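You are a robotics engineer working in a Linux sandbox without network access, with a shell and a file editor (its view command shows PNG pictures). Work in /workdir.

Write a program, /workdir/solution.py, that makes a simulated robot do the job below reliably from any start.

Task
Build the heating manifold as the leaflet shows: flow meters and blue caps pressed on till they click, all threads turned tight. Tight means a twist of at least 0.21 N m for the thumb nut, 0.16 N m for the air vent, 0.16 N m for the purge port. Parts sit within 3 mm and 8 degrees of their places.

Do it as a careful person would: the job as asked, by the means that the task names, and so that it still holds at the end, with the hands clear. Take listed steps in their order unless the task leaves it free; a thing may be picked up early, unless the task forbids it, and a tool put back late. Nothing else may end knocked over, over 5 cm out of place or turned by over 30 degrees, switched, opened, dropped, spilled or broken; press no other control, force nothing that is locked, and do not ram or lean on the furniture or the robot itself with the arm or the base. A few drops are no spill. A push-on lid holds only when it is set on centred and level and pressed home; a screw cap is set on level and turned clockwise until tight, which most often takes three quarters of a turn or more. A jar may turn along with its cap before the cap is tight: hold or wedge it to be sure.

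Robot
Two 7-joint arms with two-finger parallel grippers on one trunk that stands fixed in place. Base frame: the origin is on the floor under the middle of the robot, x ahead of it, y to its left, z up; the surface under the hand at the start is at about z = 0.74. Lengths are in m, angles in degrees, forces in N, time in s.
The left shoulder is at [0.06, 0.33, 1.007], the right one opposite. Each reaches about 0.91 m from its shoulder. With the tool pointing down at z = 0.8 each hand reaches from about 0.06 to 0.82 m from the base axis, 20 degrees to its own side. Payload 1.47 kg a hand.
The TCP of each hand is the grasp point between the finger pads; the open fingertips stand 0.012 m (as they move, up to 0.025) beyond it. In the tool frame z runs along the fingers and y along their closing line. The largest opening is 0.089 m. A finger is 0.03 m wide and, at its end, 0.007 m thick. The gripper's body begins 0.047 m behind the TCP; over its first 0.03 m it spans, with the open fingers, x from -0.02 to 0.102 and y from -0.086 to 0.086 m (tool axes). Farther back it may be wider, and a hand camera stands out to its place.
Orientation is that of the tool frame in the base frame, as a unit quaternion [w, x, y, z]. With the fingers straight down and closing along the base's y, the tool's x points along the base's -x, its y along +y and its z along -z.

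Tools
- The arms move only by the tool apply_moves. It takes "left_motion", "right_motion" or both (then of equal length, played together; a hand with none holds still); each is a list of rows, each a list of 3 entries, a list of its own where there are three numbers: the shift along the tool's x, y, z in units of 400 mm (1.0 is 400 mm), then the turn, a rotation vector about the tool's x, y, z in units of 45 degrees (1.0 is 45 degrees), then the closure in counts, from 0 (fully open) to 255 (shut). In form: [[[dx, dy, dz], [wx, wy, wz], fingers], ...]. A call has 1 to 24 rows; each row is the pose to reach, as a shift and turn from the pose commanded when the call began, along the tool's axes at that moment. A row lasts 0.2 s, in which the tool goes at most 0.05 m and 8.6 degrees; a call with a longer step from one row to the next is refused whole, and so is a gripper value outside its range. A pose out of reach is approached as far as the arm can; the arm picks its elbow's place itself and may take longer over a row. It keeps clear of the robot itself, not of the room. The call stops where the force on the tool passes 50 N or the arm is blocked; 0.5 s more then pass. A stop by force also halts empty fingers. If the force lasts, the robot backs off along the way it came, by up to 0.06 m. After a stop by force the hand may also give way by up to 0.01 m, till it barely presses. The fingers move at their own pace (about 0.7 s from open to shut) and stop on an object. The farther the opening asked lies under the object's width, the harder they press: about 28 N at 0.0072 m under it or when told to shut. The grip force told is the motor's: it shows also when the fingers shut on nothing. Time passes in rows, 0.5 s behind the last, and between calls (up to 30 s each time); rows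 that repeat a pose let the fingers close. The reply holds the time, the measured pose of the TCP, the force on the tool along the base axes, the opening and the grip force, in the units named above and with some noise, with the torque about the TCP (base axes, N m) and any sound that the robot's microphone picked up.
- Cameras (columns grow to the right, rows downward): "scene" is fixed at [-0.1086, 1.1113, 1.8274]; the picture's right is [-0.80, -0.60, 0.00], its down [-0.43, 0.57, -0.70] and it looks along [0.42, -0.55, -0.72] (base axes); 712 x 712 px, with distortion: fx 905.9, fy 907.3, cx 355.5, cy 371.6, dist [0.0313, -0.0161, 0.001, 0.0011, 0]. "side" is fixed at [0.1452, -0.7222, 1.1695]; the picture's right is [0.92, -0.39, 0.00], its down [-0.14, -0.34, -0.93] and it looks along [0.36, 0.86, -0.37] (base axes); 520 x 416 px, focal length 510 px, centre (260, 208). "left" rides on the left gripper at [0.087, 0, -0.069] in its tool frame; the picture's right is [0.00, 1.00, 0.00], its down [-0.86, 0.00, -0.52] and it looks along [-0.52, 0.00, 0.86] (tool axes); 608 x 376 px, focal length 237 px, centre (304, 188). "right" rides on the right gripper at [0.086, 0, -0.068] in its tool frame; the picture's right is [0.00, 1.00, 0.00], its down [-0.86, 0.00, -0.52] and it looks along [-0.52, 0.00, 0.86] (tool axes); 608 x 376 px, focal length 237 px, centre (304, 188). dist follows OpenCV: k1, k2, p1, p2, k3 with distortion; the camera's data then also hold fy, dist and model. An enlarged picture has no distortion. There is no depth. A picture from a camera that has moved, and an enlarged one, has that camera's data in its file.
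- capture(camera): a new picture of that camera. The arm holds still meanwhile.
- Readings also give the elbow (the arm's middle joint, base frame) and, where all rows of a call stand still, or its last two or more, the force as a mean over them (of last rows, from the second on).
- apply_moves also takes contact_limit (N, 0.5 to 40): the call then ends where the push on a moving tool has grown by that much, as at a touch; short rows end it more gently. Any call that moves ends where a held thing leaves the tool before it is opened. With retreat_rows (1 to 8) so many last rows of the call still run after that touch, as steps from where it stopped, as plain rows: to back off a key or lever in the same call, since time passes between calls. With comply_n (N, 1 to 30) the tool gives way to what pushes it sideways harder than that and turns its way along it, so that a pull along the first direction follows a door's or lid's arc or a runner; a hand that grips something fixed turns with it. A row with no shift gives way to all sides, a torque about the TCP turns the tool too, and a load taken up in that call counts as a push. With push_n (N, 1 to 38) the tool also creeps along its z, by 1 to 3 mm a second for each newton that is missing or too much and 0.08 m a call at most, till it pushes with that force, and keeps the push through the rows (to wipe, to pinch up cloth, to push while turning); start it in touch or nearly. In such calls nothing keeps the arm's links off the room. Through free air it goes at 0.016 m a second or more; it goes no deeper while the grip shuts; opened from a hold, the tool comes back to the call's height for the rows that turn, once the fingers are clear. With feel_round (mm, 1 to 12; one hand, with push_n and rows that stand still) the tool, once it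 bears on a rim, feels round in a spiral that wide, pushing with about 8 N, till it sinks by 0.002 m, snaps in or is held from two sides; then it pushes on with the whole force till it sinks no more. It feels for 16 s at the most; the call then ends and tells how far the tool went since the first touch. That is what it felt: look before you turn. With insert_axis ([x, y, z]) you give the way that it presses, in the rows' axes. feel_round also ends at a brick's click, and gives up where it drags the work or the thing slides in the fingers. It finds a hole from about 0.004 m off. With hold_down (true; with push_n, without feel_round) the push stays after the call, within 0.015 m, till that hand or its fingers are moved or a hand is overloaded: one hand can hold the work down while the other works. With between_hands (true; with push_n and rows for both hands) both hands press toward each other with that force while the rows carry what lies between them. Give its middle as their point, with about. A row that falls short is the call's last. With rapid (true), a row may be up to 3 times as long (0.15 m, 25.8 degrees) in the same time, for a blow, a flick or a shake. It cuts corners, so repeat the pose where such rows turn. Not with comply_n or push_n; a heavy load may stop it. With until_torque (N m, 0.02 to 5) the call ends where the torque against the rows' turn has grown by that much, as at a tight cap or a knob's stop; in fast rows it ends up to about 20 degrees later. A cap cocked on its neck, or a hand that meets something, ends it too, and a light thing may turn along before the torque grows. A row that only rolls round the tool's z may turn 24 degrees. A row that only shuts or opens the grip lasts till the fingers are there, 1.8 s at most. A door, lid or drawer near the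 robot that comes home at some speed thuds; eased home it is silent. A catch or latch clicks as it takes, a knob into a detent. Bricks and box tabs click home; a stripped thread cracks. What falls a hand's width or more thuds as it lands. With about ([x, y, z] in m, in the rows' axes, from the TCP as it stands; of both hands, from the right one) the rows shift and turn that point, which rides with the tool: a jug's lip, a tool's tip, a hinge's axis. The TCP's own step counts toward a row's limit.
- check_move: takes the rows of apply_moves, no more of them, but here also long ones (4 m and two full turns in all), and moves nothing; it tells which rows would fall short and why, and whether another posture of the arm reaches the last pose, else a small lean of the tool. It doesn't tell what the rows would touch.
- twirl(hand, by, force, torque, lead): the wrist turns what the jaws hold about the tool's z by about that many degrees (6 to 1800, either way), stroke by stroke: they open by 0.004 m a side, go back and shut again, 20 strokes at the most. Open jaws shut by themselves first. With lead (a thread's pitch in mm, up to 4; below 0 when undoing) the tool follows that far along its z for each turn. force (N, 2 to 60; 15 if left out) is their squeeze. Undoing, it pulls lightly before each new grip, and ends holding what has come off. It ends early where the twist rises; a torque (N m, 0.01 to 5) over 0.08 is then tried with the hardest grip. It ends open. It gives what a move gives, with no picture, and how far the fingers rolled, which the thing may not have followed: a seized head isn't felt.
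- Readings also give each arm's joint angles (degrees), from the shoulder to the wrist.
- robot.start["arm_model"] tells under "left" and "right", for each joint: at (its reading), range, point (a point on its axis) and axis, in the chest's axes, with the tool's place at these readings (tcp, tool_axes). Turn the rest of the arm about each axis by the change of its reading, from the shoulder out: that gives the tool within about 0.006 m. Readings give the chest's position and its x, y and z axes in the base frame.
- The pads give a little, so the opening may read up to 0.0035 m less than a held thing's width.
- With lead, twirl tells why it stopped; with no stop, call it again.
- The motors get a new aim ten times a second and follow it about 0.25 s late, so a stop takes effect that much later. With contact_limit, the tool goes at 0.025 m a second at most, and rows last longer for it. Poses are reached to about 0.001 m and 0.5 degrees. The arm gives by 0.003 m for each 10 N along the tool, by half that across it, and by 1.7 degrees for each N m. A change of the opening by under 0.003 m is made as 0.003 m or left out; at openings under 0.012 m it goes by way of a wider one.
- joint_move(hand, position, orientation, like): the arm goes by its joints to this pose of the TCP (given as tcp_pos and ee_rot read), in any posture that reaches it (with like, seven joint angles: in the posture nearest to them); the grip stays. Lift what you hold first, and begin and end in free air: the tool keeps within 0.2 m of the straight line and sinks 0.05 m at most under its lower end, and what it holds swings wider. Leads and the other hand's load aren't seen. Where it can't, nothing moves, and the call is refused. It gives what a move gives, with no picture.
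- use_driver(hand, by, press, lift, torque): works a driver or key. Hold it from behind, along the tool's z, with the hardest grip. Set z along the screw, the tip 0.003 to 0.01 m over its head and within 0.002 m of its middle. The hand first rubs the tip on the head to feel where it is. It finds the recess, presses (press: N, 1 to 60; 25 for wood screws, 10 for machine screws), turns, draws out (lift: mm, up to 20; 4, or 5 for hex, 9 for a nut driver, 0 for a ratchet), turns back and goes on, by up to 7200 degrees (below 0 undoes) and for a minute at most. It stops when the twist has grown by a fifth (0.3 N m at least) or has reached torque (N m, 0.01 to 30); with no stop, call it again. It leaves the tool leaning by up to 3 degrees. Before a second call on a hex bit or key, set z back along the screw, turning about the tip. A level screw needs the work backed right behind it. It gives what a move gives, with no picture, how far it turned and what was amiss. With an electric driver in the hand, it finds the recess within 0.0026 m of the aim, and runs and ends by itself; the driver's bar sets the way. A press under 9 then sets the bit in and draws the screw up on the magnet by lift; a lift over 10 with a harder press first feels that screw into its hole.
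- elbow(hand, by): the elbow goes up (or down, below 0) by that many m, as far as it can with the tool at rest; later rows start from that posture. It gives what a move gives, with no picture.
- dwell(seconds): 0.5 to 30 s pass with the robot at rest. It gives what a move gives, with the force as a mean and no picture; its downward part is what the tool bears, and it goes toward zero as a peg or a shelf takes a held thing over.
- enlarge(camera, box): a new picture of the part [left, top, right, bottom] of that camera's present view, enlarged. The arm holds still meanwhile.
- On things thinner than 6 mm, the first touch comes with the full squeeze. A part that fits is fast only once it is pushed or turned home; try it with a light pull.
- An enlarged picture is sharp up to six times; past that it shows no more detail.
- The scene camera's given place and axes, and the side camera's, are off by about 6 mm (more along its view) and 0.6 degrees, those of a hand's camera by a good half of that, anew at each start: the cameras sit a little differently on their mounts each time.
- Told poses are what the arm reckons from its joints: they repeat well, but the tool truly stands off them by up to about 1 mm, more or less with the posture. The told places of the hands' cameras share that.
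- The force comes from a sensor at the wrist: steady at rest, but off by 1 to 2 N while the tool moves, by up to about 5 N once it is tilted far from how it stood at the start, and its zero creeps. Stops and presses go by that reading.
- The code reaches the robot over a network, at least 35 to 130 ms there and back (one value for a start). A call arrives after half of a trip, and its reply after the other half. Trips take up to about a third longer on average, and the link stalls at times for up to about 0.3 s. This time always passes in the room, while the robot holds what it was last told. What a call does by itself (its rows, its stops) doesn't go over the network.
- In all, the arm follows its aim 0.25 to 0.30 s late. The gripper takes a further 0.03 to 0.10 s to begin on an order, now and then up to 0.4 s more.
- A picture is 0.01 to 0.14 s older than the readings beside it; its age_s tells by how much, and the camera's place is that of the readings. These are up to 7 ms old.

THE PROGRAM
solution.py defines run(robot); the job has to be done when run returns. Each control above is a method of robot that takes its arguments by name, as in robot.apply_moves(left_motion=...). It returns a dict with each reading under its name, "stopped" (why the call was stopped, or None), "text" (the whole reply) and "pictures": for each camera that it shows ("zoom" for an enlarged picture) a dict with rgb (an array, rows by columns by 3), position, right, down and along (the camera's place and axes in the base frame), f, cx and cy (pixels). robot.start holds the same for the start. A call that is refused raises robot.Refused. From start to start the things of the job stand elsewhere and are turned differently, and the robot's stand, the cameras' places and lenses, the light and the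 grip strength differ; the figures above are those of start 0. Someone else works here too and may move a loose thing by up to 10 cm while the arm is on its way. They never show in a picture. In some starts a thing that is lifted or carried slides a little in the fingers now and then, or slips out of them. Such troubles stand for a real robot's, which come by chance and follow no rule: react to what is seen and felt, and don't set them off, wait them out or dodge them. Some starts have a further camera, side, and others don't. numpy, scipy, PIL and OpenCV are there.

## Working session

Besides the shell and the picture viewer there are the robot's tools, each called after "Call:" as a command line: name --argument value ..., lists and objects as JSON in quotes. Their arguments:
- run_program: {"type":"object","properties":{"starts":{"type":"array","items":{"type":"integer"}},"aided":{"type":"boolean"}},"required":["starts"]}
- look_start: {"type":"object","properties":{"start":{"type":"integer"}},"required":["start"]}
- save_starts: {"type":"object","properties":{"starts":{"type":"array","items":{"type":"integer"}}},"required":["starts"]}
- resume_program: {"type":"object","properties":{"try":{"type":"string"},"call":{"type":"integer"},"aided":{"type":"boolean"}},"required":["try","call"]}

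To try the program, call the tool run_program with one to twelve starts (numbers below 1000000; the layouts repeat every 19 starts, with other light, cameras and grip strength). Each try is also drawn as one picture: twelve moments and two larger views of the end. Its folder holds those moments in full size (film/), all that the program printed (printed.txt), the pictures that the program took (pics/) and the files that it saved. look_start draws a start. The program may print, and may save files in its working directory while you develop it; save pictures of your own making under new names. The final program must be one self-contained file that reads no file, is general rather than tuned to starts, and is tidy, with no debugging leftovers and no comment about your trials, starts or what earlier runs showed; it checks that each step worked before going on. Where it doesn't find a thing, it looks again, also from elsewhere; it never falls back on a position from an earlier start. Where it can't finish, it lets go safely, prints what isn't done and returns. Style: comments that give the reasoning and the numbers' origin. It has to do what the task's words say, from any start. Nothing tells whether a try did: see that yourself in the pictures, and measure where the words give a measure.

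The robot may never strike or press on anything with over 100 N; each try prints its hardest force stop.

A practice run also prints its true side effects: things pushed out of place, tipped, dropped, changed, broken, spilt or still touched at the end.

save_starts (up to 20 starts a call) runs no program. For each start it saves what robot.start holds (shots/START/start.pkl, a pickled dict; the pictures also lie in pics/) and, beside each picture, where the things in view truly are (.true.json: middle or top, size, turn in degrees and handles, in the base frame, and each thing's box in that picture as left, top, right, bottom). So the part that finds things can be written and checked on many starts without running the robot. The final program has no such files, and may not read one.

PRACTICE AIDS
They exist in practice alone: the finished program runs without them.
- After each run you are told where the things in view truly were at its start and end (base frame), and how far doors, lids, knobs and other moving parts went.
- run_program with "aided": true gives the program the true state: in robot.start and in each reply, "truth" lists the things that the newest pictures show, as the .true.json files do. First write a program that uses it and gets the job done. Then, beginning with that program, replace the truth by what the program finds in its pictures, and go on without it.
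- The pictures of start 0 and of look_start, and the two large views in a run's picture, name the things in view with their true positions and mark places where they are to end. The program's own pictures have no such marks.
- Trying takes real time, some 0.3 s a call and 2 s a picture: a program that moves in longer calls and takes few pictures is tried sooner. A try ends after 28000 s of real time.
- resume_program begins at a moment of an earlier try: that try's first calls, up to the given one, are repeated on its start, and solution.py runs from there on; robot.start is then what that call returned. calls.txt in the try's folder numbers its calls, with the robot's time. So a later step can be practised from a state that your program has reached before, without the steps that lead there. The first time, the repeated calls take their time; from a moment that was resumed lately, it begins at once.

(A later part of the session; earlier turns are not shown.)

```bash
cd /workdir; cat src/a_base.py src/b_shapes.py
```

```text
"""Builds the heating manifold that the leaflet shows.

Lengths are in mm, angles in degrees and forces in N.  The world frame is the
base frame with z counted from the table top.  A pose is a 4 x 4 matrix.
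"""
from collections import Counter
from contextlib import suppress
from copy import copy
from functools import cache, cached_property
from itertools import cycle, product
from typing import NamedTuple

import cv2
import numpy as np
from numpy.linalg import inv, norm
from scipy import ndimage
from scipy.spatial import ConvexHull
from scipy.spatial.transform import Rotation

TABLE = np.array([0.0, 0.0, 740.0])     # the world's origin in the base frame (task text)
UP = np.array([0.0, 0.0, 1.0])


class Trouble(Exception):
    """A step did not go as planned; the caller looks again and tries anew."""


# ------------------------------------------------------------------ geometry

def pose(at=(0, 0, 0), rotation=np.eye(3)):
    result = np.eye(4)
    result[:3, :3], result[:3, 3] = rotation, at
    return result


def turn(x=0, y=0, z=0):
    """The pose that turns by this rotation vector."""
    return pose(rotation=Rotation.from_rotvec([x, y, z], degrees=True).as_matrix())


def shift(x=0, y=0, z=0):
    return pose((x, y, z))


def carry(frame, points):
    """Points given in a frame, expressed in that frame's parent."""
    return np.asarray(points) @ frame[:3, :3].T + frame[:3, 3]


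def rotation_vector(frame):
    return Rotation.from_matrix(frame[:3, :3]).as_rotvec(degrees=True)


def heading(vector):
    return np.degrees(np.arctan2(vector[1], vector[0]))


def angle_between(a, b):
    return np.degrees(np.arctan2(norm(np.cross(a, b)), np.dot(a, b)))


def wrap(angle):
    return (angle + 180) % 360 - 180


def swing(a, b):
    """The shortest turn that takes direction a to direction b, as a rotation vector."""
    axis = np.cross(a, b)
    return axis / (norm(axis) + 1e-12) * angle_between(a, b)


def tool_pose(at, yaw, tilt=0):
    """Fingers down, the camera behind them as seen along yaw; tilt raises the camera."""
    return shift(*at) @ turn(z=yaw) @ turn(y=tilt + 180)


def backed_off(tool, by):
    """The pose drawn back as nearly straight up as the fingers can go without scraping what is between them."""
    way = UP - tool[2, 1] * tool[:3, 1]
    return shift(*by * way / norm(way)) @ tool


def lean_and_yaw(tool):
    """Splits a tool's orientation into its lean from straight down and its yaw."""
    lean = swing(-UP, tool[:3, 2])
    return lean, heading(-(turn(*-lean) @ tool)[:3, 0])


# -------------------------------------------------------------------- shapes
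# Every thing is a few convex solids.  Their sizes were measured in close pictures.

MATERIALS = ('table', 'brass', 'steel', 'red', 'blue', 'black', 'sheet', 'wood', 'paper', 'hole', 'unsure')


class Solid:
    def __init__(self, material, corners):
        self.material, self.corners = MATERIALS.index(material), np.array(corners, float)
        planes = ConvexHull(self.corners).equations
        self.planes = planes[np.unique(planes.round(3), axis=0, return_index=True)[1]]
        self.middle = (self.corners.min(0) + self.corners.max(0)) / 2
        self.radius = norm(self.corners - self.middle, axis=1).max()


def box(material, xs, ys, zs, at=np.eye(4)):
    return Solid(material, carry(at, [(x, y, z) for x in xs for y in ys for z in zs]))


def lathe(material, *profile, sides=24, at=np.eye(4)):
    """A solid of revolution from (radius, height) pairs; with six sides, a flat faces x."""
    angles = (np.arange(sides) + 0.5) * 2 * np.pi / sides
    return Solid(material, carry(at, [(r * np.cos(a), r * np.sin(a), z) for r, z in profile for a in angles]))


def rod(material, radius, low, high, **options):
    return lathe(material, (radius, low), (radius, high), **options)


def hole(radius, height, at=np.eye(4)):
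    """A hole shows as a dark disc on the face that it opens in."""
    return rod('hole', radius, height - 0.05, height + 0.05, at=at)


def cast(origin, rays, things):
    """For each ray: how far along it the first solid is, which one that is, and its material."""
    reach = np.full(len(rays), np.inf)
    struck, material = np.full(len(rays), None), np.zeros(len(rays), int)
    squares = (rays ** 2).sum(1)
    for thing in things:
        into = inv(thing.pose)
        start, local = carry(into, origin), rays @ into[:3, :3].T
        for solid in thing.kind.solids:
            gap = solid.middle - start
            near = np.flatnonzero(gap @ gap - (local @ gap) ** 2 / squares < solid.radius ** 2)
            if not len(near):
                continue
            rate = local[near] @ solid.planes[:, :3].T + 1e-12
            meet = -(solid.planes[:, :3] @ start + solid.planes[:, 3]) / rate
            enter = np.where(rate < 0, meet, -np.inf).max(1)
            first = (enter > 0) & (enter < np.where(rate > 0, meet, np.inf).min(1)) & (enter < reach[near])
            near = near[first]
            reach[near], struck[near], material[near] = enter[first], solid, solid.material
    return reach, struck, material


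def grid(xs, ys):
    return np.stack(np.meshgrid(xs, ys, indexing='ij'), -1).reshape(-1, 2)


class Kind:
    """What all things of one name share.

    Round parts have their foot at the origin and their axis along z; long ones lie along y.
    rests gives the ways that it can rest on the table as turns about y, the usual one first.
    """

    def __init__(self, name, solids, count=1, long=False, rests=(0,)):
        self.name, self.solids, self.count, self.long = name, solids, count, long
        self.corners = np.vstack([solid.corners for solid in solids])
        self.low, self.high = self.corners.min(0), self.corners.max(0)
        self.middle = np.array([0, 0, (self.low[2] + self.high[2]) / 2])
        self.radius = norm(self.corners - self.middle, axis=1).max()
        self.rolls, self.rests = rests, [self.tipped(angle) for angle in rests]

    def tipped(self, roll, pitch=0, height=0):
        """The pose with the middle over the origin, turned about y and x, and the lowest point at a height."""
        turned = turn(x=pitch) @ turn(y=roll) @ shift(*-self.middle)
        return shift(z=height - carry(turned, self.corners)[:, 2].min()) @ turned


def lies(at):
    """Whether a thing at this pose is on its side."""
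    return abs(at[2, 2]) < 0.7


class Thing:
    def __init__(self, kind, at):
        self.kind, self.pose = kind, at
        self.perched = False        # it happens to rest or lean on another thing
        self.host = None            # the thing that it was put in or on
        self.step = None            # the step of the leaflet that it has completed
        self.doubts = 0             # how often it was not there when a hand came for it
        self.moves = 0              # how often it has been put down on its way
        self.setbacks = 0           # how often it has been at its seat without going home

    @property
    def middle(self):
        return carry(self.pose, self.kind.middle)

    @property
    def axis(self):
        return self.pose[:3, 2]

    @property
    def corners(self):
        return carry(self.pose, self.kind.corners)

    def surface(self, spacing, side=UP):
        """Points of its upper or lower surface in a square grid, with their materials."""
        low, high = self.corners.min(0), self.corners.max(0)
        spots = grid(*(np.arange(low[i] + (high[i] - low[i]) % spacing / 2, high[i], spacing) for i in (0, 1)))
        eye = self.middle + side * 1e5
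        rays = np.c_[spots, np.zeros(len(spots))] - eye
        reach, _, material = cast(eye, rays, [self])
        seen = np.isfinite(reach)
        return eye + rays[seen] * reach[seen, None], material[seen]


PORTS = (80, 30, -20, -78)      # along a bar from its middle, from the coloured end on
PORT_TOP = 30                   # over the bar's axis
BAR_SIDEWAYS, BAR_HEIGHT, STUD_OUT, STUD_TOP = 42.3, 32, 122.7, 74      # on the plate
BLOCK_HOLES, BLOCK_TOP = (-90, -30, 30, 90), 18.5


def bar_solids(colour, outward):
    along = turn(x=-90) @ turn(z=90)
    solids = [Solid('steel', [(x * s, y, z * t) for x, z in ((16, 13.5), (15.3, 15.3), (13.5, 16))
                              for y in (-133, 133) for s in (-1, 1) for t in (-1, 1)]),
              box(colour, (-16.3, 16.3), (-107, 107), (-11, 11)),
              rod('brass', 20.8, 133, 147, sides=6, at=along), rod('brass', 20.8, -147, -133, sides=6, at=along),
              lathe(colour, (15, 147), (15, 164), (13, 166), at=along)]
    for y in PORTS:
        solids += [rod('brass', 14.8, 16, 20, at=shift(y=y)), rod('brass', 10.3, 20, PORT_TOP, at=shift(y=y)),
                   hole(7.1, PORT_TOP, shift(y=y))]
    for y in PORTS[:3]:
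        outlet = shift(y=y) @ turn(y=90 * outward)
        solids += [rod('brass', 9.3, 16, 23, sides=6, at=outlet), rod(colour, 8, 23, 35, at=outlet)]
    return solids


def plate_solids():
    solids = [box('sheet', (-75, 75), (-150, 150), (0, 4.5))]
    for end in (shift(y=STUD_OUT), shift(y=-STUD_OUT)):
        solids += [box('steel', (-70, 70), (-10, 10), (4.5, 16), end), rod('steel', 3.8, 16, STUD_TOP, at=end)]
        solids += [box(colour, (side * inner, side * (inner + 5.9)), (-9, 9), (16, 33), end)
                   for colour, side in (('red', -1), ('blue', 1)) for inner in (18.8, 60)]
    return solids


BAR_RESTS = (0, 70, -70, 100, -100, 135, -135, 180)     # on its foot, on an edge and the hexagons, on ports or outlets
PLATE = Kind('back plate', plate_solids(), long=True)
BLOCK = Kind('wooden block', [box('wood', (-25, 25), (-120, 120), (0, BLOCK_TOP))]
             + [hole(6.9, BLOCK_TOP, shift(y=y)) for y in BLOCK_HOLES], 2, long=True)
LEAFLET = Kind('leaflet', [box('paper', (0, 2), (-210, 210), (0, 297), turn(y=30)),
                           box('unsure', (6, 230), (-210, 210), (0, 2))], long=True)
SUPPLY = Kind('supply bar', bar_solids('red', -1), long=True, rests=BAR_RESTS)
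RETURN = Kind('return bar', bar_solids('blue', 1), long=True, rests=BAR_RESTS)
STRAP = Kind('clamp strap', [box('steel', (-10, 10), (-60, 60), (0, 10)), hole(5.5, 10), hole(5.5, 0)],
             2, long=True, rests=(0, 90))
NUT = Kind('thumb nut', [rod('brass', 9, 0, 4), rod('brass', 14.7, 4, 14), hole(4.5, 14), hole(5, 0)],
           2, rests=(0, 90, 180))
METER = Kind('flow meter', [lathe('brass', (5, 0), (6, 1), (6, 12)), rod('brass', 11.8, 12, 20, sides=6),
                            rod('steel', 7.5, 20, 55), rod('black', 7.5, 55, 58)], 3, rests=(94, 0, 180))
RING = Kind('lock ring', [rod('red', 12.7, 0, 12), rod('unsure', 8.2, -0.1, 12.1)], 3, rests=(0, 90))
INSERT = Kind('valve insert', [lathe('brass', (5, 0), (6, 1), (6, 12)), lathe('brass', (9.4, 12), (9.4, 22), (8.4, 23)),
                               rod('steel', 2.5, 23, 28)], 3, rests=(0, 90, 74))
CAP = Kind('valve cap', [lathe('blue', (15, 0), (15, 29), (13, 31)), hole(11, 0)], 3, rests=(0, 90, 180))
PURGE = Kind('purge port', [rod('brass', 5.6, 0, 10), rod('steel', 9, 10, 19), rod('steel', 15, 19, 33, sides=6),
                            rod('black', 13, 33, 48)], rests=(90, 0, 180))
VENT = Kind('air vent', [rod('brass', 5.7, 0, 10), rod('brass', 11, 10, 16, sides=6),
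                         lathe('brass', (12, 16), (15, 19), (15, 54), (13, 56)), rod('red', 5, 56, 64)],
            rests=(90, 0))
MOUNT = Kind('arm mount', [rod('unsure', 75, 0, 380)])
BARS = (SUPPLY, RETURN)
LARGE = (PLATE, LEAFLET, *BARS, BLOCK)
KINDS = (*LARGE, STRAP, VENT, METER, PURGE, CAP, NUT, RING, INSERT)


def tongue(half_width, ys, zs, radius):
    """A plate with rounded corners, as the fingers are made of."""
    arc = np.linspace(0, np.pi / 2, 5)
    return Solid('black', [(side * (half_width - radius + radius * np.cos(a)), y, z)
                           for a in arc for side in (-1, 1) for y in ys
                           for z in (zs[1] - radius + radius * np.sin(a), zs[0] + radius - radius * np.sin(a))])


# A finger, from the middle of its pad's face at the height of its tip: pad, plate, rib and linkage.
FINGER = Kind('finger', [tongue(14.89, (0, 2.13), (-39.6, -1.59), 4.07), tongue(15.39, (2.13, 6.96), (-40, 0), 4.18),
                         tongue(7.37, (6, 13.93), (-50, -7.39), 7.36), box('unsure', (-17, 17), (1, 50), (-80, -37))])


def fingertip(opening):
    """How far the tips stand beyond the TCP: they swing on links 55 mm long."""
    return 12 + np.sqrt(55 ** 2 - (opening / 2 - 8.98) ** 2) - 42.04


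def fingers(tool, opening):
    return [Thing(FINGER, tool @ turn(z=side) @ shift(0, opening / 2, fingertip(opening))) for side in (0, 180)]
```

```bash
cd /workdir; cat src/c_fit.py src/c_search.py
```

```text
# ------------------------------------------------------------------ pictures

# How each material shows, measured against the table's colour in the same picture: the mean and
# spread of log(red / green), log(blue / green) and log brightness.  Metal has shade and glare.
COLOURS = (
    ('table', (-0.005, 0.005, 0.0), (0.014, 0.022, 0.11)),
    ('table', (0.005, -0.005, -0.3), (0.016, 0.028, 0.17)),
    ('wood', (0.095, -0.05, 0.0), (0.028, 0.04, 0.13)),
    ('wood', (0.16, -0.16, -0.5), (0.035, 0.05, 0.3)),
    ('brass', (0.2, -0.62, -0.6), (0.055, 0.18, 0.25)),
    ('brass', (0.07, -0.39, -0.12), (0.06, 0.15, 0.2)),
    ('brass', (-0.1, 0.02, 0.27), (0.035, 0.15, 0.11)),
    ('steel', (-0.115, 0.25, 0.28), (0.027, 0.04, 0.12)),
    ('steel', (-0.08, 0.18, -0.2), (0.035, 0.055, 0.3)),
    ('sheet', (-0.105, 0.245, -0.52), (0.018, 0.028, 0.16)),
    ('red', (0.75, 0.05, -1.0), (0.25, 0.1, 0.35)),
    ('blue', (-0.39, 0.72, -0.72), (0.14, 0.13, 0.33)),
    ('black', (-0.06, 0.17, -1.15), (0.045, 0.08, 0.35)),
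    ('hole', (0.13, -0.25, -0.9), (0.11, 0.28, 0.43)),
    ('paper', (-0.085, 0.18, 0.09), (0.035, 0.04, 0.26)))
CLIPPED = 240


def tint(colours):
    logs = np.log(np.asarray(colours, np.float32) + 10)     # the 10 calms the grain of dark pixels
    return np.stack([logs[..., 0] - logs[..., 1], logs[..., 2] - logs[..., 1], logs[..., 1]], -1)


def table_tint(views):
    """The table's colour in a camera's pictures: the commonest one in front of the robot."""
    spots = plan([(250, -300), (650, 700)], 8)
    colours = np.vstack([look_down(view, [view.image], spots, 0)[0].reshape(-1, 3) for view in views])
    colours = colours[colours.min(1) > 0]
    tints = near = tint(colours)
    for width in (0.2, 0.1, 0.06):
        chosen = norm((tints - np.median(near, 0)) * (1, 1, 0.2), axis=1) < width
        near = tints[chosen]
    unclipped = colours[chosen, 0] <= max(CLIPPED, np.percentile(colours[chosen, 0], 5))
    return np.r_[np.median(near[unclipped, 0]), np.median(near[:, 1:], 0)]


class View:
    """A picture from a hand's camera, with how the hand stood."""

    def __init__(self, picture, hand):
        self.image = cv2.GaussianBlur(np.asarray(picture['rgb'], np.float32), (0, 0), 0.9)
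        self.size = np.array(self.image.shape[1::-1])
        self.focal = picture['f']
        self.centre = np.array([picture['cx'], picture['cy']]) - 0.5    # told from the pixel's corner
        self.hand, self.tool, self.opening = hand, hand.pose, hand.opening

    @property
    def camera(self):
        return self.tool @ self.hand.mount

    @property
    def fingers(self):
        return fingers(self.tool, self.opening)

    def project(self, points):
        """Pixels and depths of points."""
        local = carry(inv(self.camera), points)
        depth = np.maximum(local[..., 2], 1.0)
        return local[..., :2] / depth[..., None] * self.focal + self.centre, depth

    def inside(self, pixels, margin=0):
        return ((pixels >= margin) & (pixels <= self.size - 1 - margin)).all(-1)

    def cover(self, things, margin=0):
        """For each material, the pixels that solids of it cover, hidden or not."""
        masks = np.zeros((len(MATERIALS), *self.image.shape[:2]), np.uint8)
        for thing in things:
            for solid in thing.kind.solids:
                pixels, depth = self.project(carry(thing.pose, solid.corners))
                if depth.min() > 5:
                    hull = cv2.convexHull(pixels.astype(np.int32))
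                    cv2.fillConvexPoly(masks[solid.material], hull, 1)
                    cv2.polylines(masks[solid.material], [hull], True, 1, int(2 * margin * self.focal / depth.mean()) + 1)
        return masks

    @cached_property
    def likeness(self):
        """For each material, whether each pixel could show it (0 to 1): within 20 to 1 of the likeliest."""
        tints, clipped = tint(self.image) - np.float32(self.hand.table_tint), self.image > CLIPPED
        some = tints[::4, ::4]
        table = (norm(some[..., :2], axis=2) < 0.04) | (clipped[::4, ::4, 0] & (abs(some[..., 1]) < 0.03))
        if table.mean() > 0.05:
            tints[..., 2] -= np.median(some[table, 2])      # each picture is exposed anew
        # Where a channel is clipped, a tint may truly be higher or lower than it shows.
        higher, lower = clipped[..., [0, 2, 1]], clipped[..., [1, 1, 1]] & (True, True, False)
        logs = np.full((len(MATERIALS), *tints.shape[:2]), -99, np.float32)
        for material, mean, spread in COLOURS:
            gaps = (tints - np.float32(mean)) / np.float32(spread)
            squares = (gaps ** 2 * ~np.where(gaps < 0, higher, lower)).sum(2)
            index = MATERIALS.index(material)
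            logs[index] = np.maximum(logs[index], -6.5 * np.log1p(squares / 10) - np.log(spread).sum())
        likeness = 1 / (1 + np.exp(np.minimum(logs.max(0) - logs - 3, 30)))
        hole, paper = MATERIALS.index('hole'), MATERIALS.index('paper')
        likeness[hole] = np.maximum(likeness[hole], 0.5)                        # it may show what is under it
        likeness[paper] = np.maximum(likeness[paper], 0.5 * (1 - likeness[0]))  # it is printed in all colours
        return likeness

    def cast(self, pixels, things):
        camera = self.camera
        rays = np.c_[(pixels - self.centre) / self.focal, np.ones(len(pixels))] @ camera[:3, :3].T
        return cast(camera[:3, 3], rays, things)

    def outline(self, things, others):
        """Points along the things' visible edges between materials, their normals in the picture,
        and which of them border on the table."""
        points, normals, owners = [], [], []
        for thing in things:
            for solid in thing.kind.solids:
                if MATERIALS[solid.material] == 'unsure':
                    continue
                corners = carry(thing.pose, solid.corners)
                pixels, depth = self.project(corners)
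                if depth.min() < 20 or (pixels.max(0) < 0).any() or (pixels.min(0) > self.size).any():
                    continue
                hull = cv2.convexHull(pixels.astype(np.float32), returnPoints=False)[:, 0]
                after = np.roll(hull, -1)
                sides = pixels[after] - pixels[hull]
                lengths = norm(sides, axis=1) + 1e-9
                ends = np.cumsum(lengths)
                marks = np.arange(1, ends[-1], np.clip(ends[-1] / 40, 2, 6))
                side = np.searchsorted(ends, marks)
                left = ((ends[side] - marks) / lengths[side])[:, None]
                points.append(corners[hull[side]] * left + corners[after[side]] * (1 - left))
                normals.append((sides[:, ::-1] * [1, -1] / lengths[:, None])[side])
                owners += [solid] * len(marks)
        if not owners:
            return [], [], []
        points, normals, owners = np.vstack(points), np.vstack(normals), np.array(owners)
        pixels, depth = self.project(points)
        keep = self.inside(pixels, 4)
        points, normals, owners, pixels, depth = (a[keep] for a in (points, normals, owners, pixels, depth))
        _, struck, within = self.cast(pixels - 0.7 * normals, things + others)
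        behind, _, without = self.cast(pixels + 1.5 * normals, things + others)
        keep = (struck == owners) & (behind > depth - 0.7) & (within != without) & (without != MATERIALS.index('unsure'))
        return points[keep], normals[keep], without[keep] == 0

    def edges(self, pixels, normals, bordering, width):
        """Offsets along each normal, and how much of an edge lies at each (0 to 1).

        A change of colour counts more than one of brightness, which shadows also make.
        Where the table should begin, a line without its colour behind it is likely print.
        """
        offsets = np.arange(-width - 2, width + 2.01, 0.5)
        spots = (pixels[:, None] + offsets[:, None] * normals[:, None]).astype(np.float32)
        colours = cv2.remap(self.image, spots, None, cv2.INTER_CUBIC, borderMode=cv2.BORDER_REPLICATE)
        change, hue = colours[:, 2:] - colours[:, :-2], colours[:, 1:-1] + 10
        brighter = (change * hue).sum(2) / norm(hue, axis=2)
        step = np.sqrt(brighter ** 2 + 6 * np.maximum((change ** 2).sum(2) - brighter ** 2, 0))
        before, here, after = step[:, :-2], step[:, 1:-1], step[:, 2:]
        peak = (here >= before) & (here > after)
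        between = 0.25 * (before - after) / np.where(peak, before - 2 * here + after, np.inf)
        strength = peak * here ** 2 / (here ** 2 + 10 ** 2)
        if self.hand.table_tint is not None and bordering.any():
            table = cv2.remap(self.likeness[0], spots[bordering], None, cv2.INTER_LINEAR, borderMode=cv2.BORDER_REPLICATE)
            strength[bordering] *= 0.2 + 0.8 * ndimage.maximum_filter1d(table, 9, origin=-4)[:, 2:-2]
        return offsets[2:-2] + between, strength


def align(sights, frame, freedom, scales, worth):
    """The rigid motion that lays outlines best on the pictures' edges.

    sights(motion) lists, for each picture, (view, the moved things, things that may hide them).
    The motion is about frame's origin; freedom is how far it likely goes along and about
    frame's axes.  Each outline point is drawn to the edges within a scale (mm) of it, from
    coarse to fine.  The points of one picture err alike, so together they count as only
    worth points.  Also returns the share of the outline that found an edge.
    """
    stiffness = 1 / (np.array(freedom, float) ** 2 + 1e-8)
    total, support = np.zeros(6), 0.0
    motion = np.eye(4)
    for scale in scales:
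        found = []
        for view, things, others in sights(motion):
            points, normals, bordering = view.outline(things, others)
            if len(points) < 5:
                continue
            pixels, depth = view.project(points)
            density = view.focal / depth
            blur = np.maximum(scale * density, 0.7)
            offsets, strength = view.edges(pixels, normals, bordering, np.ceil(min(2.5 * blur.max(), 80)))
            slope = -((pixels - view.centre) * normals).sum(1) / view.focal
            push = (np.c_[normals, slope] * density[:, None]) @ view.camera[:3, :3].T @ frame[:3, :3]
            arm = carry(inv(frame), points) - total[:3]
            found.append((np.c_[push, np.radians(np.cross(arm, push))], offsets, strength, blur,
                          np.maximum(0.3 * density, 0.7) * np.sqrt(max(len(points) / worth, 1))))
        if not found:
            return motion, 0.0
        step = np.zeros(6)
        for _ in range(12):
            matrix, pull, trusts = np.diag(stiffness), -stiffness * total, []
            for rates, offsets, strength, blur, noise in found:
                weights = strength * np.exp(-0.5 * ((offsets - (rates @ step)[:, None]) / blur[:, None]) ** 2)
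                sums = weights.sum(1)
                trusts.append(sums / (sums + 0.15))
                weighted = rates * (trusts[-1] / noise ** 2)[:, None]
                matrix = matrix + weighted.T @ rates
                pull = pull + weighted.T @ ((weights * offsets).sum(1) / (sums + 1e-9))
            step = np.linalg.solve(matrix, pull)
        total, support = total + step, np.concatenate(trusts).mean()
        motion = frame @ shift(*total[:3]) @ turn(*total[3:]) @ inv(frame)
    return motion, support


def fit(things, views, others, freedom, scales, frame=None):
    """Moves the things, as one body, to where the views show them; returns the support."""
    def sights(motion):
        moved = [Thing(thing.kind, motion @ thing.pose) for thing in things]
        return [(view, moved, list(others) + view.fingers) for view in views]

    motion, support = align(sights, shift(*things[0].middle) if frame is None else frame, freedom, scales, 15)
    for thing in things:
        thing.pose = motion @ thing.pose
    return support


def calibrate(hand, views):
    """Corrects the camera's place on the hand so that the fingers stand where they show.

    It is told to within a few mm and some tenths of a degree (task text).
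    """
    for view in views:
        view.tool = np.eye(4)

    def sights(motion):
        return [(view, [Thing(FINGER, motion @ finger.pose) for finger in view.fingers], []) for view in views]

    motion, support = align(sights, hand.mount, (3, 3, 4, 0.3, 0.3, 0.3), (4, 3, 2, 1, 0.5, 0.3), np.inf)
    # Seen from four sides, a part shows that the fingers alone give a camera that is 0.75 mm
    # too near the tool's axis and is pitched 0.1 degrees short.
    hand.mount = shift(0.75, 0, 25) @ turn(y=0.1) @ shift(z=-25) @ inv(motion) @ hand.mount
    return support


# ------------------------------------------------------------ finding things

def look_down(view, images, spots, height):
    """The values of the view's images at these spots of a level plane; zero outside the picture."""
    pixels, _ = view.project(np.concatenate([spots, np.full((*spots.shape[:2], 1), height)], 2))
    return [cv2.remap(image, np.clip(pixels, -9, 9999).astype(np.float32), None, cv2.INTER_LINEAR) for image in images]


def plan(area, cell):
    """The spots of a grid over an area, which is given by its lowest and highest x and y."""
    return np.stack(np.meshgrid(*(np.arange(*ends, cell) for ends in np.transpose(area)), indexing='ij'), -1)


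def find_table(views):
    """The area of the table top, from the rows and columns in which its colour shows.

    The floor has that colour too, so the near end is put where the robot's own stand ends.
    """
    spots = plan([(400, -900), (1100, 1200)], 5)
    bare = sum(look_down(view, [(view.likeness[0] - 0.5) * ~view.cover(view.fingers, 2).any(0)], spots, 0)[0]
               for view in views) > 0.1
    columns = np.flatnonzero(bare[:80].mean(0) > 0.75)
    rows = np.flatnonzero(bare[:, columns].mean(1) > 0.5)
    return np.array([(180, spots[0, columns[0], 1]), spots[rows[-1], columns[-1]]], float) + [(0, 10), (-35, -10)]


def unexplained(view, known):
    """For each pixel, how far the known things leave it open (0 to 1)."""
    masks = view.cover(known, 1.5)
    explained = (masks * view.likeness).max(0)
    printed = masks[[MATERIALS.index('paper'), MATERIALS.index('unsure')]].any(0)
    return cv2.erode(1 - explained, np.ones((2, 2))) * ~(printed | view.cover(view.fingers, 1).any(0))


def template(kind, rest, cell):
    """80 points of a resting thing's upper surface and 30 of the table round it, with their materials."""
    thing = Thing(kind, rest)
    points, materials = thing.surface(cell)
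    # Rare materials count for more, since they tell which way round a thing is.
    weights = np.bincount(materials)[materials] ** -0.5 * (materials != MATERIALS.index('unsure'))
    chosen = np.searchsorted(np.cumsum(weights), (np.arange(80) + 0.5) / 80 * weights.sum())
    rim = (thing.corners[:, None, :2] + 2 * cell * np.array([(1, 0), (0, 1), (-1, 0), (0, -1)])).reshape(-1, 2)
    rim = rim[ConvexHull(rim).vertices]
    rim = np.vstack([rim, rim[0]])
    along = np.r_[0, np.cumsum(norm(np.diff(rim, axis=0), axis=1))]
    marks = np.arange(30) / 30 * along[-1]
    rim = np.c_[np.interp(marks, along, rim[:, 0]), np.interp(marks, along, rim[:, 1]), np.zeros(30)]
    return np.vstack([points[chosen], rim]), np.r_[materials[chosen], np.zeros(30, int)]


def suspects(kind, rests, views, openness, area, least=0.2):
    """The poses at which the kind's templates match the colours that the views show, the best first."""
    cell = float(np.clip(kind.radius / 25, 2.5, 6))
    spots, found = plan(area + [(0, 0), (100 * (kind is LEAFLET), 0)], cell), []     # it hides the table's end

    @cache
    def layer(material, height):
        votes, weights = sum(np.array(look_down(view, [(view.likeness[material] - 0.5) * weight, weight], spots, height))
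                             for view, weight in zip(views, openness))
        return 2 * votes / (weights + 0.2)

    for rest in rests:
        points, materials = template(kind, rest, cell)
        keys, layers = np.unique(np.c_[materials, np.round(points[:, 2] / 2 / cell)].astype(int), axis=0, return_inverse=True)
        maps = np.array([layer(material, level * 2 * cell) for material, level in keys], np.float32)
        rows, columns = np.nonzero(ndimage.maximum_filter(maps[1:].max(0), 5) > 0.3)
        border = int(abs(points).max() * 1.5 / cell) + 2
        maps = np.pad(maps, ((0, 0), (border, border), (border, border)))
        strides = np.array(maps.strides) // maps.itemsize
        starts = (rows + border) * strides[1] + columns + border
        yaws = (np.arange(-45, 46, 3) if kind is LEAFLET else np.arange(0, 360, 6) if kind.long
                else np.arange(0, 360, 15) if abs(rest[2, 2]) < 0.99 else [0])
        scores = np.zeros((len(yaws), len(rows)), np.float32)
        for row, yaw in zip(scores, yaws):
            for offset in np.c_[layers, np.round(carry(turn(z=yaw), points)[:, :2] / cell)].astype(int) @ strides:
                row += maps.ravel()[starts + offset]
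        best = scores.max(0) / len(points)
        for _ in range(kind.count + (2 if kind.long else 8)):
            if not (best > least).any():
                break
            peak = best.argmax()
            at = spots[rows[peak], columns[peak]]
            found.append((best[peak], shift(*at) @ turn(z=yaws[scores[:, peak].argmax()]) @ rest))
            best[norm(spots[rows, columns] - at, axis=1) < np.clip(kind.radius, 20, 60)] = -1
    return [Thing(kind, at) for _, at in sorted(found, key=lambda pair: -pair[0])]


def resting(kind, rests, views, openness, area, others):
    """Suspects that rest in these ways, on the table or flat on a long thing."""
    return [perch(guess, others) for guess in suspects(kind, rests, views, openness, area)]


def leaning(kind, views, openness, area, others):
    """Suspects that are caught on or against other things, up to the ports' height: two for each slant."""
    if kind not in HOLDS:
        return []
    if kind.long:
        pitches = np.degrees(np.arcsin(np.array([0, 14, -14, 30, -30, 50, -50]) / (kind.high - kind.low)[1]))
        ways = product(kind.rolls, pitches, (0, 5, 16, 33, 48))
    else:
        ways = product(np.linspace(0, 180, 9), [0], (0, 6, 13, 20, 30, 40, 48, 55, 62))
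    ground, guesses, slants = Ground(others), [], Counter()
    for guess in suspects(kind, [kind.tipped(*way) for way in ways], views, openness, area, 0.05):
        slant = tuple(guess.pose[2, :3].round(2))
        if slants[slant] < 2 and ground.over(guess.surface(5, -UP)[0], 4) < 5:
            guess.perched = True
            guesses.append(guess)
            slants[slant] += 1
    return guesses[:16]


def neighbours(thing, others, gap=150):
    return [other for other in others if other is not thing
            and norm(other.middle - thing.middle) < other.kind.radius + thing.kind.radius + gap]


def agreement(thing, views, others):
    """How well the views' colours bear the thing out (0 to 1), and how much of it they show.

    It must have its own colours, other ones than the place would have without it, and end
    where it should: 2 to 6 mm outside its outline the surroundings show.
    """
    others = neighbours(thing, others)
    hits, counts, shown = np.zeros(3), np.zeros(3), 0
    for view in views:
        pixels, depth = view.project(thing.corners)
        if not view.inside(pixels[depth > 10]).any():
            continue
        pixels = np.clip(pixels, -view.size, 2 * view.size)
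        step = max(np.ptp(pixels, axis=0).max() / 50, 1)
        rim = np.ceil(max(6 * view.focal / depth.mean(), 5) / step)
        xs, ys = (np.arange(low, high, step) for low, high in zip(pixels.min(0) - rim * step, pixels.max(0) + rim * step))
        pixels = grid(xs, ys).round()
        reach, _, material = view.cast(pixels, [thing])
        before, _, behind = view.cast(pixels, others + view.fingers)
        apart = ndimage.distance_transform_edt(np.isinf(reach).reshape(len(xs), -1)).ravel()
        on = np.isfinite(reach) & (material != MATERIALS.index('unsure'))
        front = on & (reach < before) & view.inside(pixels)
        around = (apart > rim / 3) & (apart <= rim) & (behind != MATERIALS.index('unsure')) & view.inside(pixels)
        shown += front.sum() / max(on.sum(), 1)
        for index, (part, expected) in enumerate(((front, material), (around, behind), (front, behind))):
            columns, rows = pixels[part].astype(int).T
            hits[index] += view.likeness[expected[part], rows, columns].sum()
            counts[index] += part.sum()
    own, surroundings, anyway = hits / np.maximum(counts, 1)
    return own * surroundings * min((1 - anyway) / 0.4, 1), shown


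def settle(thing, views, others, play=6):
    """Fits a resting thing from at most about play mm off; returns the support.

    One that lies on another thing may also be higher or lower than thought, and slanted.
    """
    views = [view for view in views if view.inside(view.project(thing.corners)[0]).any()]
    scales = [scale for scale in (8, 4, 2, 1, 0.5) if scale <= play * 0.7]
    loose = play * thing.perched
    return fit([thing], views, neighbours(thing, others), (play, play, loose / 2, loose * 1.5, loose * 1.5, play), scales)


def sureness(thing, views, others, play):
    """Fits a resting thing to the views, and returns how well they then bear it out (0 to 1).

    Real things mostly score 0.4 to 0.8, chance likenesses under 0.3.  One with evenly
    spaced holes looks much the same one hole further on, so those places are tried too.
    """
    def score(at):
        guess = copy(thing)
        guess.pose = at
        support = settle(guess, views, others, play)
        colour, shown = agreement(guess, views, others)
        return colour * support * min(shown / min(0.6, 40 / guess.kind.radius), 1), guess.pose

    others = [other for other in others if other is not thing]
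    scores = [score(thing.pose)]
    for pitch in {SUPPLY: (-50, 50), RETURN: (-50, 50), BLOCK: (-60, 60)}.get(thing.kind, ()):
        scores += [pair for pair in [score(scores[0][1] @ shift(y=pitch))] if pair[0] > 0.3]
    best, thing.pose = max(scores, key=lambda pair: pair[0])
    return best * (0.9 if thing.perched else 1)     # with more freedom a wrong pose fits a little better, too


def perch(thing, others):
    """Raises a small thing onto whatever long thing is under its middle."""
    supports = [other for other in others if other.kind.long and other.kind is not LEAFLET]
    drop = cast(thing.middle * (1, 1, 0) + UP * 200, -UP[None], supports)[0][0]
    if np.isfinite(drop) and thing.kind.radius < 100:
        thing.pose, thing.perched = shift(z=200 - drop) @ thing.pose, True
    return thing


def lacking(kind, things):
    return sum(thing.kind is kind for thing in things) < kind.count


def find(kinds, views, known, area, former=None):
    """Adds to known the things of these kinds that it lacks and the views show, the surest first.

    What is found explains its pixels away, so a further round may bring out more.
    With former, things are known to have been elsewhere and may have tumbled.  Those places
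    are tried too, but count for less if a close look has failed to show the thing there.
    """
    kinds = [kind for kind in kinds if lacking(kind, known)]
    openness = [unexplained(view, known) for view in views] if kinds else []
    judged = []
    for kind in kinds:
        earlier = [thing for thing in former or () if thing.kind is kind and not thing.host]
        guesses = resting(kind, kind.rests[:1] if former is None else kind.rests, views, openness, area, known)
        guesses += [] if former is None else leaning(kind, views, openness, area, known)
        for thing in [copy(old) for old in earlier] + guesses:
            if agreement(thing, views, known)[0] > 0.15:
                score = sureness(thing, views, known, 12 if kind.long else 6)
                for old in earlier:
                    if norm(old.middle - thing.middle) < 5:
                        score, thing.doubts = score - 0.12 * old.doubts, old.doubts
                judged.append((score, thing))
    found = []
    for score, thing in sorted(judged, key=lambda pair: -pair[0]):
        thing.dbg = score  #DEV
        # Doubtful ones wait for a round in which nothing better is found.
        if (score > (0.35 if found else 0.25) and lacking(thing.kind, known)
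                and not any(overlap(thing, other) for other in known)):
            known.append(thing)
            found.append(thing)
    return found + find(kinds, views, known, area, former) if found else []


def identify(hunches, views, others, spread):
    """The likeliest way that a thing rests near where it seems to be, from close views; and how sure that is.

    Beside or on other things it may also lean at any angle, which views from two sides can tell.
    """
    kind, area = hunches[0].kind, hunches[0].middle[:2] + np.array([[-spread], [spread]])
    openness = [unexplained(view, others) for view in views]
    guesses = resting(kind, kind.rests, views, openness, area, others) + leaning(kind, views, openness, area, others)
    for guess in [copy(guess) for guess in guesses if lies(guess.pose) and not kind.long]:      # end for end
        across = np.cross(guess.axis, UP) / norm(guess.axis[:2])
        guess.pose = shift(*guess.middle) @ turn(*180 * across) @ shift(*-guess.middle) @ guess.pose
        guesses.append(guess)
    judged = [(sureness(guess, views, others, 6), guess) for guess in guesses + [copy(hunch) for hunch in hunches]
              if agreement(guess, views, others)[0] > 0.15]
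    judged = [(score, guess) for score, guess in judged
              if guess.host or not any(overlap(guess, other) for other in others if not other.kind.long)]
    DBG[:] = sorted([(s, round(angle_between(g.axis, UP)), round(heading(g.axis)), g.perched, bool(g.host)) for s, g in judged], reverse=True)[:4]  #DEV
    return max(judged, key=lambda pair: pair[0], default=(0, hunches[0]))
DBG=[]  #DEV


def as_one(group):
    """A thing with its riders, as the only one of a kind of its own."""
    solids = [Solid(MATERIALS[solid.material], carry(inv(group[0].pose) @ thing.pose, solid.corners))
              for thing in group for solid in thing.kind.solids]
    return Thing(Kind(group[0].kind.name, solids, long=True), group[0].pose)


def overlap(one, other):
    """Whether two things would take up the same room."""
    for thing, holder in ((one, other), (other, one)):
        middles = carry(inv(holder.pose) @ thing.pose, [solid.middle for solid in thing.kind.solids])
        if any((middles @ solid.planes[:, :3].T + solid.planes[:, 3]).max(1).min() < 2 for solid in holder.kind.solids):
            return True
    return False


def lies_on(upper, lower):
    return upper.perched and upper is not lower and np.isfinite(cast(upper.middle, -UP[None], [lower])[0][0])
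```

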